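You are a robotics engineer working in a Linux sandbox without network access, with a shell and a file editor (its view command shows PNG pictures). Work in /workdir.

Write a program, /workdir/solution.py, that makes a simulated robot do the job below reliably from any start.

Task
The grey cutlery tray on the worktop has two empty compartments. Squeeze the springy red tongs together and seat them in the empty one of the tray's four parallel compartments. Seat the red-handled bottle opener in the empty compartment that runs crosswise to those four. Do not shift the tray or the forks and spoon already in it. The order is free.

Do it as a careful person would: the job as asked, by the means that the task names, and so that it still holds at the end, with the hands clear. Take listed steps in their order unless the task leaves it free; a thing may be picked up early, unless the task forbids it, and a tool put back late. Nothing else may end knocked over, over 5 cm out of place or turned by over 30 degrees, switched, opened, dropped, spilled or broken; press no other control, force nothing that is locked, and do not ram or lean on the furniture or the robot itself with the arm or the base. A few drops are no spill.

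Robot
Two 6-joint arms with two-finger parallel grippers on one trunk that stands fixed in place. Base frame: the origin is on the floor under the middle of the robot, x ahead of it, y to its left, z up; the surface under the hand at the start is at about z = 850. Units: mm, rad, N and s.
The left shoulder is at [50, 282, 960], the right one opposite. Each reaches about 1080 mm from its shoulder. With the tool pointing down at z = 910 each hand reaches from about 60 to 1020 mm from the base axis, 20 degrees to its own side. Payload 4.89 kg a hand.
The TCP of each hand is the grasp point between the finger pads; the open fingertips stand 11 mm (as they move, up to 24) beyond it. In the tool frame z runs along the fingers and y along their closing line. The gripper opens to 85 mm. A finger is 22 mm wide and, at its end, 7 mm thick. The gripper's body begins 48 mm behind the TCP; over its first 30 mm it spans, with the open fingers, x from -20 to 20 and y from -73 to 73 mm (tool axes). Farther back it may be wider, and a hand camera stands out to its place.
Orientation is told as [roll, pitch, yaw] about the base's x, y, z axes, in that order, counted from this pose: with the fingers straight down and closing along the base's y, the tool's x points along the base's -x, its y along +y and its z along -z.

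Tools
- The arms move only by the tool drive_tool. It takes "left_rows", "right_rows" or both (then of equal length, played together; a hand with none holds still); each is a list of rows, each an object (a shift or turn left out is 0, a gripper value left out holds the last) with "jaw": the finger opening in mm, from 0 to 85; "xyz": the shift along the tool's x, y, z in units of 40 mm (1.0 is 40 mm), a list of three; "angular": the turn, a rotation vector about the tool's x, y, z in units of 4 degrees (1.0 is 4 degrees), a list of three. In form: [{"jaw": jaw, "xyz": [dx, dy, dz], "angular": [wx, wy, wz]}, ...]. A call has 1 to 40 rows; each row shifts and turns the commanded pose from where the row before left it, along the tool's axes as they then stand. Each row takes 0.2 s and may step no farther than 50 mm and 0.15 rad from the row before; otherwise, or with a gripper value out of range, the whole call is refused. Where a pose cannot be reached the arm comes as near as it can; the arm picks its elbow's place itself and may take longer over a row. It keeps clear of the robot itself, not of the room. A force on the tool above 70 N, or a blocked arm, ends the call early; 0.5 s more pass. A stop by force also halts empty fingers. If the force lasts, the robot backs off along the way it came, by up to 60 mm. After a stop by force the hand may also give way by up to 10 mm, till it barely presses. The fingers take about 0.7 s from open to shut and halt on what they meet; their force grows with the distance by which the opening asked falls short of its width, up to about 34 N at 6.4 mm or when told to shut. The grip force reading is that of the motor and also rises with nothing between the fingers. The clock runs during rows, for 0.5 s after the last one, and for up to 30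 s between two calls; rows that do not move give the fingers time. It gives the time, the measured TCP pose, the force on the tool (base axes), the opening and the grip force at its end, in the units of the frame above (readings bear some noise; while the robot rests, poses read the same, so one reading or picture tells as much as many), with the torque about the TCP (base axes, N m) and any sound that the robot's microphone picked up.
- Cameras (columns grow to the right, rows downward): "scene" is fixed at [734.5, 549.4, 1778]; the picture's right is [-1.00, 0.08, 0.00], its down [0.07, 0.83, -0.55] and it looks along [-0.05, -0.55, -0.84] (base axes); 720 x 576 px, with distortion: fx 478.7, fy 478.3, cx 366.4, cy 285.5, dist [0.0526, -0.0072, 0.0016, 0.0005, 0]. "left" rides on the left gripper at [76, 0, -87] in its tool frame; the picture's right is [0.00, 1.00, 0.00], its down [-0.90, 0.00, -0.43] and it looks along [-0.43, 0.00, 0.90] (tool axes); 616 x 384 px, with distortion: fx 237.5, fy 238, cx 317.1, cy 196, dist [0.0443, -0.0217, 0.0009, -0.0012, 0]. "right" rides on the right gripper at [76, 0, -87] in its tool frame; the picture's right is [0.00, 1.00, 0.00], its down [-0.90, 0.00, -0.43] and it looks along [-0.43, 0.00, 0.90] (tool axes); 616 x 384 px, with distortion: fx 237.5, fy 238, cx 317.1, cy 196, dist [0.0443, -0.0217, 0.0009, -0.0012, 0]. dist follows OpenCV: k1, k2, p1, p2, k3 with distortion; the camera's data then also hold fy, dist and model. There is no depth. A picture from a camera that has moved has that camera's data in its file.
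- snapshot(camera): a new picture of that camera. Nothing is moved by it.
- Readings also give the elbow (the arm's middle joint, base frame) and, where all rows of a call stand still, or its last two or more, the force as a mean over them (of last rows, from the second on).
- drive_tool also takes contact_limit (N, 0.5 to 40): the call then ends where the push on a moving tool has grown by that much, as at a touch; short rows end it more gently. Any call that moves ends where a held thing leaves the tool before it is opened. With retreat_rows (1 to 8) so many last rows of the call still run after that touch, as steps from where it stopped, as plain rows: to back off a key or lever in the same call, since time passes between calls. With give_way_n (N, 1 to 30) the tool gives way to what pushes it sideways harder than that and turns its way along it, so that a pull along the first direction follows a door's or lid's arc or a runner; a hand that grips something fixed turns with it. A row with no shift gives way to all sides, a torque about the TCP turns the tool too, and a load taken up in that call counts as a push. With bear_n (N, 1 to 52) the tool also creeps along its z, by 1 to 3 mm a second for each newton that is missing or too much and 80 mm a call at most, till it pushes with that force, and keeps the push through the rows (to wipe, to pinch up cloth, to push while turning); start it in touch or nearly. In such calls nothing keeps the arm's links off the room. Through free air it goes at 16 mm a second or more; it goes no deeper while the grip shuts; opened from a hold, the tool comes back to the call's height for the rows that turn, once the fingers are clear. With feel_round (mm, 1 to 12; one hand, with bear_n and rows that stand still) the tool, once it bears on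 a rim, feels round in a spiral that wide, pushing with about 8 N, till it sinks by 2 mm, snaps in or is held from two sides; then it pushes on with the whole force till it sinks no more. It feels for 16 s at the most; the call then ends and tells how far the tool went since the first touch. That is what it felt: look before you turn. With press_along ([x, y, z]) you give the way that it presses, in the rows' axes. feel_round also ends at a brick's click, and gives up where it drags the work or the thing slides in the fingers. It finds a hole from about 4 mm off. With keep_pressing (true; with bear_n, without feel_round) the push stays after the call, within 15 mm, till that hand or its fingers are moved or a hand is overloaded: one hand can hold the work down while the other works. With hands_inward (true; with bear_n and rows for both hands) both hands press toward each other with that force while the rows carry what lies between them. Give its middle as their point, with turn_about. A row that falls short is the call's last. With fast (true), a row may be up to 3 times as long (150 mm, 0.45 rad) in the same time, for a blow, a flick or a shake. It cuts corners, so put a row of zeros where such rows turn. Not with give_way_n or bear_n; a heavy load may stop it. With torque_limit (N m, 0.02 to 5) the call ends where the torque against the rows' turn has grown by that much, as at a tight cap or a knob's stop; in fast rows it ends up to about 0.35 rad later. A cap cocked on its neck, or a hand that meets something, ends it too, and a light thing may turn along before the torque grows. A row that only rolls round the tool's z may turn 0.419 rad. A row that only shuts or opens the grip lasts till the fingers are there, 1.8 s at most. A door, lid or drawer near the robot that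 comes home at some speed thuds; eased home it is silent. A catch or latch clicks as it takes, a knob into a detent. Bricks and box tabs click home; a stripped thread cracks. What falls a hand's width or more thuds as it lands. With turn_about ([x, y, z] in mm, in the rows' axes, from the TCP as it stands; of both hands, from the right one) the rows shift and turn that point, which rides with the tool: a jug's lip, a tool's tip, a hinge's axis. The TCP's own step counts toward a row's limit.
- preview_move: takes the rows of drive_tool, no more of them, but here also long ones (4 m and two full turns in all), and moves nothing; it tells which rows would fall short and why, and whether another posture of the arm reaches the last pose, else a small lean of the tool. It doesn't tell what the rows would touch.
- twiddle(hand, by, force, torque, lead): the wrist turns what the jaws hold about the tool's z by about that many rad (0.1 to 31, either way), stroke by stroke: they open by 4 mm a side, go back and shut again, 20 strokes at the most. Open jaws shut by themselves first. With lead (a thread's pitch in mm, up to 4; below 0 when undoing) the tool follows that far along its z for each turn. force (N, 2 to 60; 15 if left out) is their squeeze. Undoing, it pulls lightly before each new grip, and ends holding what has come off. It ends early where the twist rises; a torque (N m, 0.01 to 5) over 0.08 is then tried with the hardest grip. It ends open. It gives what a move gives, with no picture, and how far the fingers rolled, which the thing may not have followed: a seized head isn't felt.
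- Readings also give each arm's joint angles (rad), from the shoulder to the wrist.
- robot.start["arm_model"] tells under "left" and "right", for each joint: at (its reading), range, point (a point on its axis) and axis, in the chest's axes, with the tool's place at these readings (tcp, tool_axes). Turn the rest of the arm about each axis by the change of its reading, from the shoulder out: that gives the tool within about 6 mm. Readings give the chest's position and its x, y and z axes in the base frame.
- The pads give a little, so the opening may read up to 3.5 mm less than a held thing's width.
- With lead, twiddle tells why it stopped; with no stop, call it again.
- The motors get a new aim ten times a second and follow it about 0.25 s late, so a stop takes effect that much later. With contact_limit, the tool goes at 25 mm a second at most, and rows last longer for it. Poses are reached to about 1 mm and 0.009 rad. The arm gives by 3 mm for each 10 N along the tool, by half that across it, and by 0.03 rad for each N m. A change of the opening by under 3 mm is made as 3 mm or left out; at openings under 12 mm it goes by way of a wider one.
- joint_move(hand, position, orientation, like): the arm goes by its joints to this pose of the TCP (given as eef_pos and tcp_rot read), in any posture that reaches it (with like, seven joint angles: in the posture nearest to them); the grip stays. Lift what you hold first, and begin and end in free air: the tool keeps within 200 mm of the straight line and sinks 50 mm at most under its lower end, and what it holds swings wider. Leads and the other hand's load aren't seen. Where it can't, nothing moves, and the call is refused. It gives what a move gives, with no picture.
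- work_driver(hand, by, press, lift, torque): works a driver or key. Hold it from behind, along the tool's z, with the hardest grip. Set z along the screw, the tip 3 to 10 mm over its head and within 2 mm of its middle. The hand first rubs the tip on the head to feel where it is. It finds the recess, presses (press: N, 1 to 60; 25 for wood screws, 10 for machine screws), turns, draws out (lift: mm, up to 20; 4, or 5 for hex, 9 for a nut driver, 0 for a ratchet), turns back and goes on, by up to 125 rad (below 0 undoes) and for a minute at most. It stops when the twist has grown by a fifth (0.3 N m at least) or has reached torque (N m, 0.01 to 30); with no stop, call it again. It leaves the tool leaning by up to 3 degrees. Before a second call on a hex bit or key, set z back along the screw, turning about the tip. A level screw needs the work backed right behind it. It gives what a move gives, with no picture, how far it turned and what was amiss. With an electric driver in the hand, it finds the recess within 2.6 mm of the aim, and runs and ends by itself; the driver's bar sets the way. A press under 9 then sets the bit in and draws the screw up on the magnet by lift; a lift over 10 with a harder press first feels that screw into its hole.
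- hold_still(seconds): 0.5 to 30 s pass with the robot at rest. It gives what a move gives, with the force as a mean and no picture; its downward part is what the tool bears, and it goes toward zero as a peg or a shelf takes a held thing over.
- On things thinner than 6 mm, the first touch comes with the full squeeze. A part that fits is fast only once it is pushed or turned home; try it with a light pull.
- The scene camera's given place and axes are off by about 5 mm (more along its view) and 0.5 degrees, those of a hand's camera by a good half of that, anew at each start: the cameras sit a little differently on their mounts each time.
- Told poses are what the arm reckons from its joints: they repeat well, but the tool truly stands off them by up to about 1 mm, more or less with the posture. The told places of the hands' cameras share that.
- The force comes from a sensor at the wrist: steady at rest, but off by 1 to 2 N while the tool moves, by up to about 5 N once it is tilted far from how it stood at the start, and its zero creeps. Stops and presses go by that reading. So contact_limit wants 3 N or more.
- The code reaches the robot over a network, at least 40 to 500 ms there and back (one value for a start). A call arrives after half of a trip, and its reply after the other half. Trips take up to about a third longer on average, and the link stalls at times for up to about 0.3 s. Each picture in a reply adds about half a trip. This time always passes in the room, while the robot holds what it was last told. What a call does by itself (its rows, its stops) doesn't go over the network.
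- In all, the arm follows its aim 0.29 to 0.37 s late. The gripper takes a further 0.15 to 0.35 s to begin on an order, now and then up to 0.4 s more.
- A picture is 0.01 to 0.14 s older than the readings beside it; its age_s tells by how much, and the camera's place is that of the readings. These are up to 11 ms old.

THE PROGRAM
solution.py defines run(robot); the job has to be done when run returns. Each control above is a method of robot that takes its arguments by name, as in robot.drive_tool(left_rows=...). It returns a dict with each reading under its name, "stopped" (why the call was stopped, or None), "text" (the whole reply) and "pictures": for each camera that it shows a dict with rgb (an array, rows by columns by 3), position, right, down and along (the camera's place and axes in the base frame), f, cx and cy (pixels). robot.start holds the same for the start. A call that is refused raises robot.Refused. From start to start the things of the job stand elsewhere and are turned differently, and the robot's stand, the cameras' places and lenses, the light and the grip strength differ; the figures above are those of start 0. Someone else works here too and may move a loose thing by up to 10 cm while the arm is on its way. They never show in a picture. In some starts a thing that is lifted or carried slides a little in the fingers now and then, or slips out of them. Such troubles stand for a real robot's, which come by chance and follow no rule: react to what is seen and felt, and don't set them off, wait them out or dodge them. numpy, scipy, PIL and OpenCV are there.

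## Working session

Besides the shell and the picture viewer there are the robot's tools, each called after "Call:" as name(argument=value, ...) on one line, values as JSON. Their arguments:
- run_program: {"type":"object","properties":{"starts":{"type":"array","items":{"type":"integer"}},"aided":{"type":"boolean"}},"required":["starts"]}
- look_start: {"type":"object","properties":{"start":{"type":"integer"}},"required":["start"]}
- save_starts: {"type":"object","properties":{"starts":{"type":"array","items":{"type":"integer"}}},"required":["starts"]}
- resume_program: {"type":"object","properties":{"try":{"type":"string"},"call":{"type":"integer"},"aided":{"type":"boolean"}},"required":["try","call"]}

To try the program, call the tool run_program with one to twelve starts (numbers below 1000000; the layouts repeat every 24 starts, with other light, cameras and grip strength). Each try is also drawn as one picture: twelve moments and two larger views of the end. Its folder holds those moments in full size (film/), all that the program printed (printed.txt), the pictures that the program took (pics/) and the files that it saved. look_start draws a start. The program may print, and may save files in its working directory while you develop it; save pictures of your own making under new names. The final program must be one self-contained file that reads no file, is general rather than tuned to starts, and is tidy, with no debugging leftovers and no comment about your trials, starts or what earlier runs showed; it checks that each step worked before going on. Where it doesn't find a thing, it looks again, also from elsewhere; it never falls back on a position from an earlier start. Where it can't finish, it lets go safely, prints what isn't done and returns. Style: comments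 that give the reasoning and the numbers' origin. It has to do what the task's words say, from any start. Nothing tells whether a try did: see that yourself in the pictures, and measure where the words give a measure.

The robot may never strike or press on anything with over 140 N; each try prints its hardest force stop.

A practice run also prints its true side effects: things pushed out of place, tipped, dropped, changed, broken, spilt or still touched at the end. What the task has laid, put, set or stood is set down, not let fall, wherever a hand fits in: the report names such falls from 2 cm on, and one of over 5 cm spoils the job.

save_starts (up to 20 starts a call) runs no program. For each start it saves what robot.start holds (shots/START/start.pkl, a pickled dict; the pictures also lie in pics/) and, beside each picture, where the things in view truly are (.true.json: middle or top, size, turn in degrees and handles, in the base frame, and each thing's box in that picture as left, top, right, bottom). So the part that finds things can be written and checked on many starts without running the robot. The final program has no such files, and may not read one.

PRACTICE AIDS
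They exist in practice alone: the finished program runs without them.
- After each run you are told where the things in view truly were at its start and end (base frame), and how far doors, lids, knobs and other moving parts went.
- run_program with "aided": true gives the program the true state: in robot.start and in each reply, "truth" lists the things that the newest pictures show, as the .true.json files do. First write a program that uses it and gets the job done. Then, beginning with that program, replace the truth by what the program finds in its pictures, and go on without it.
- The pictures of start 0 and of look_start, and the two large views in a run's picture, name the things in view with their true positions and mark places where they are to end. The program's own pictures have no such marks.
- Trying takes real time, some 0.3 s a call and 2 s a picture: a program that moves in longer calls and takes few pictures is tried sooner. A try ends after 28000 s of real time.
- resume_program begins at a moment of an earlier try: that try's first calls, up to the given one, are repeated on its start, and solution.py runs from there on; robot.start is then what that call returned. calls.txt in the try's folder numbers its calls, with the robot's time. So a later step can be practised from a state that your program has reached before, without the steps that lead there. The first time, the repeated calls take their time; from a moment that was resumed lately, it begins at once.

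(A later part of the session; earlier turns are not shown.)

View /workdir/dev/m0.png

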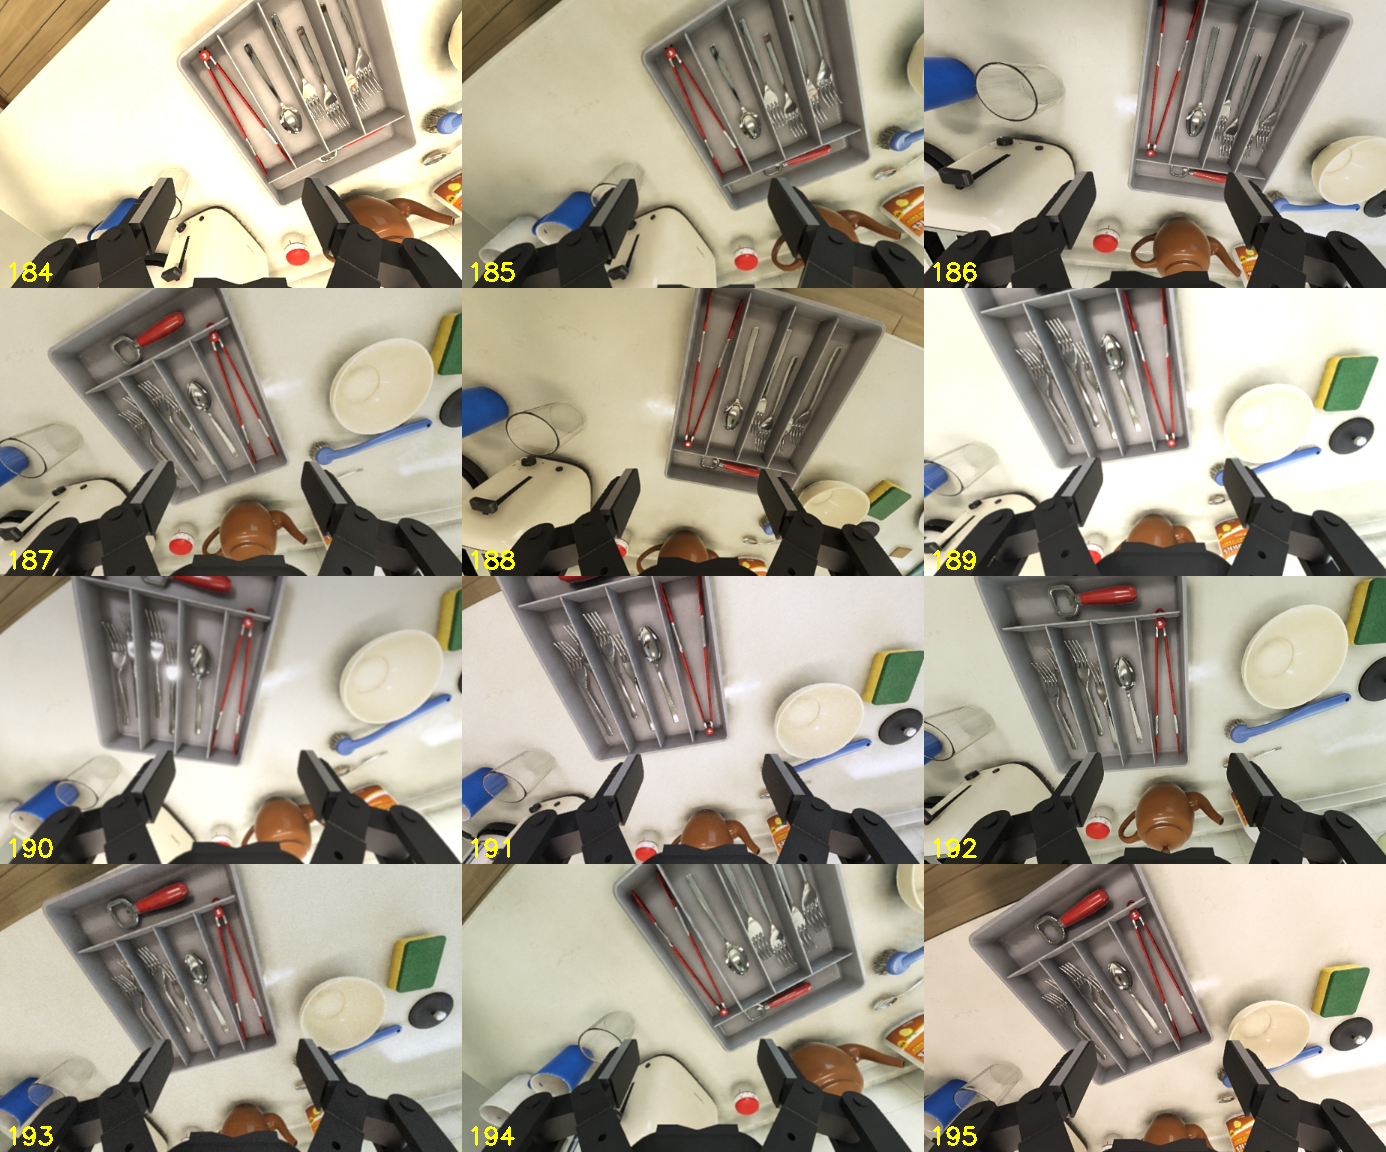

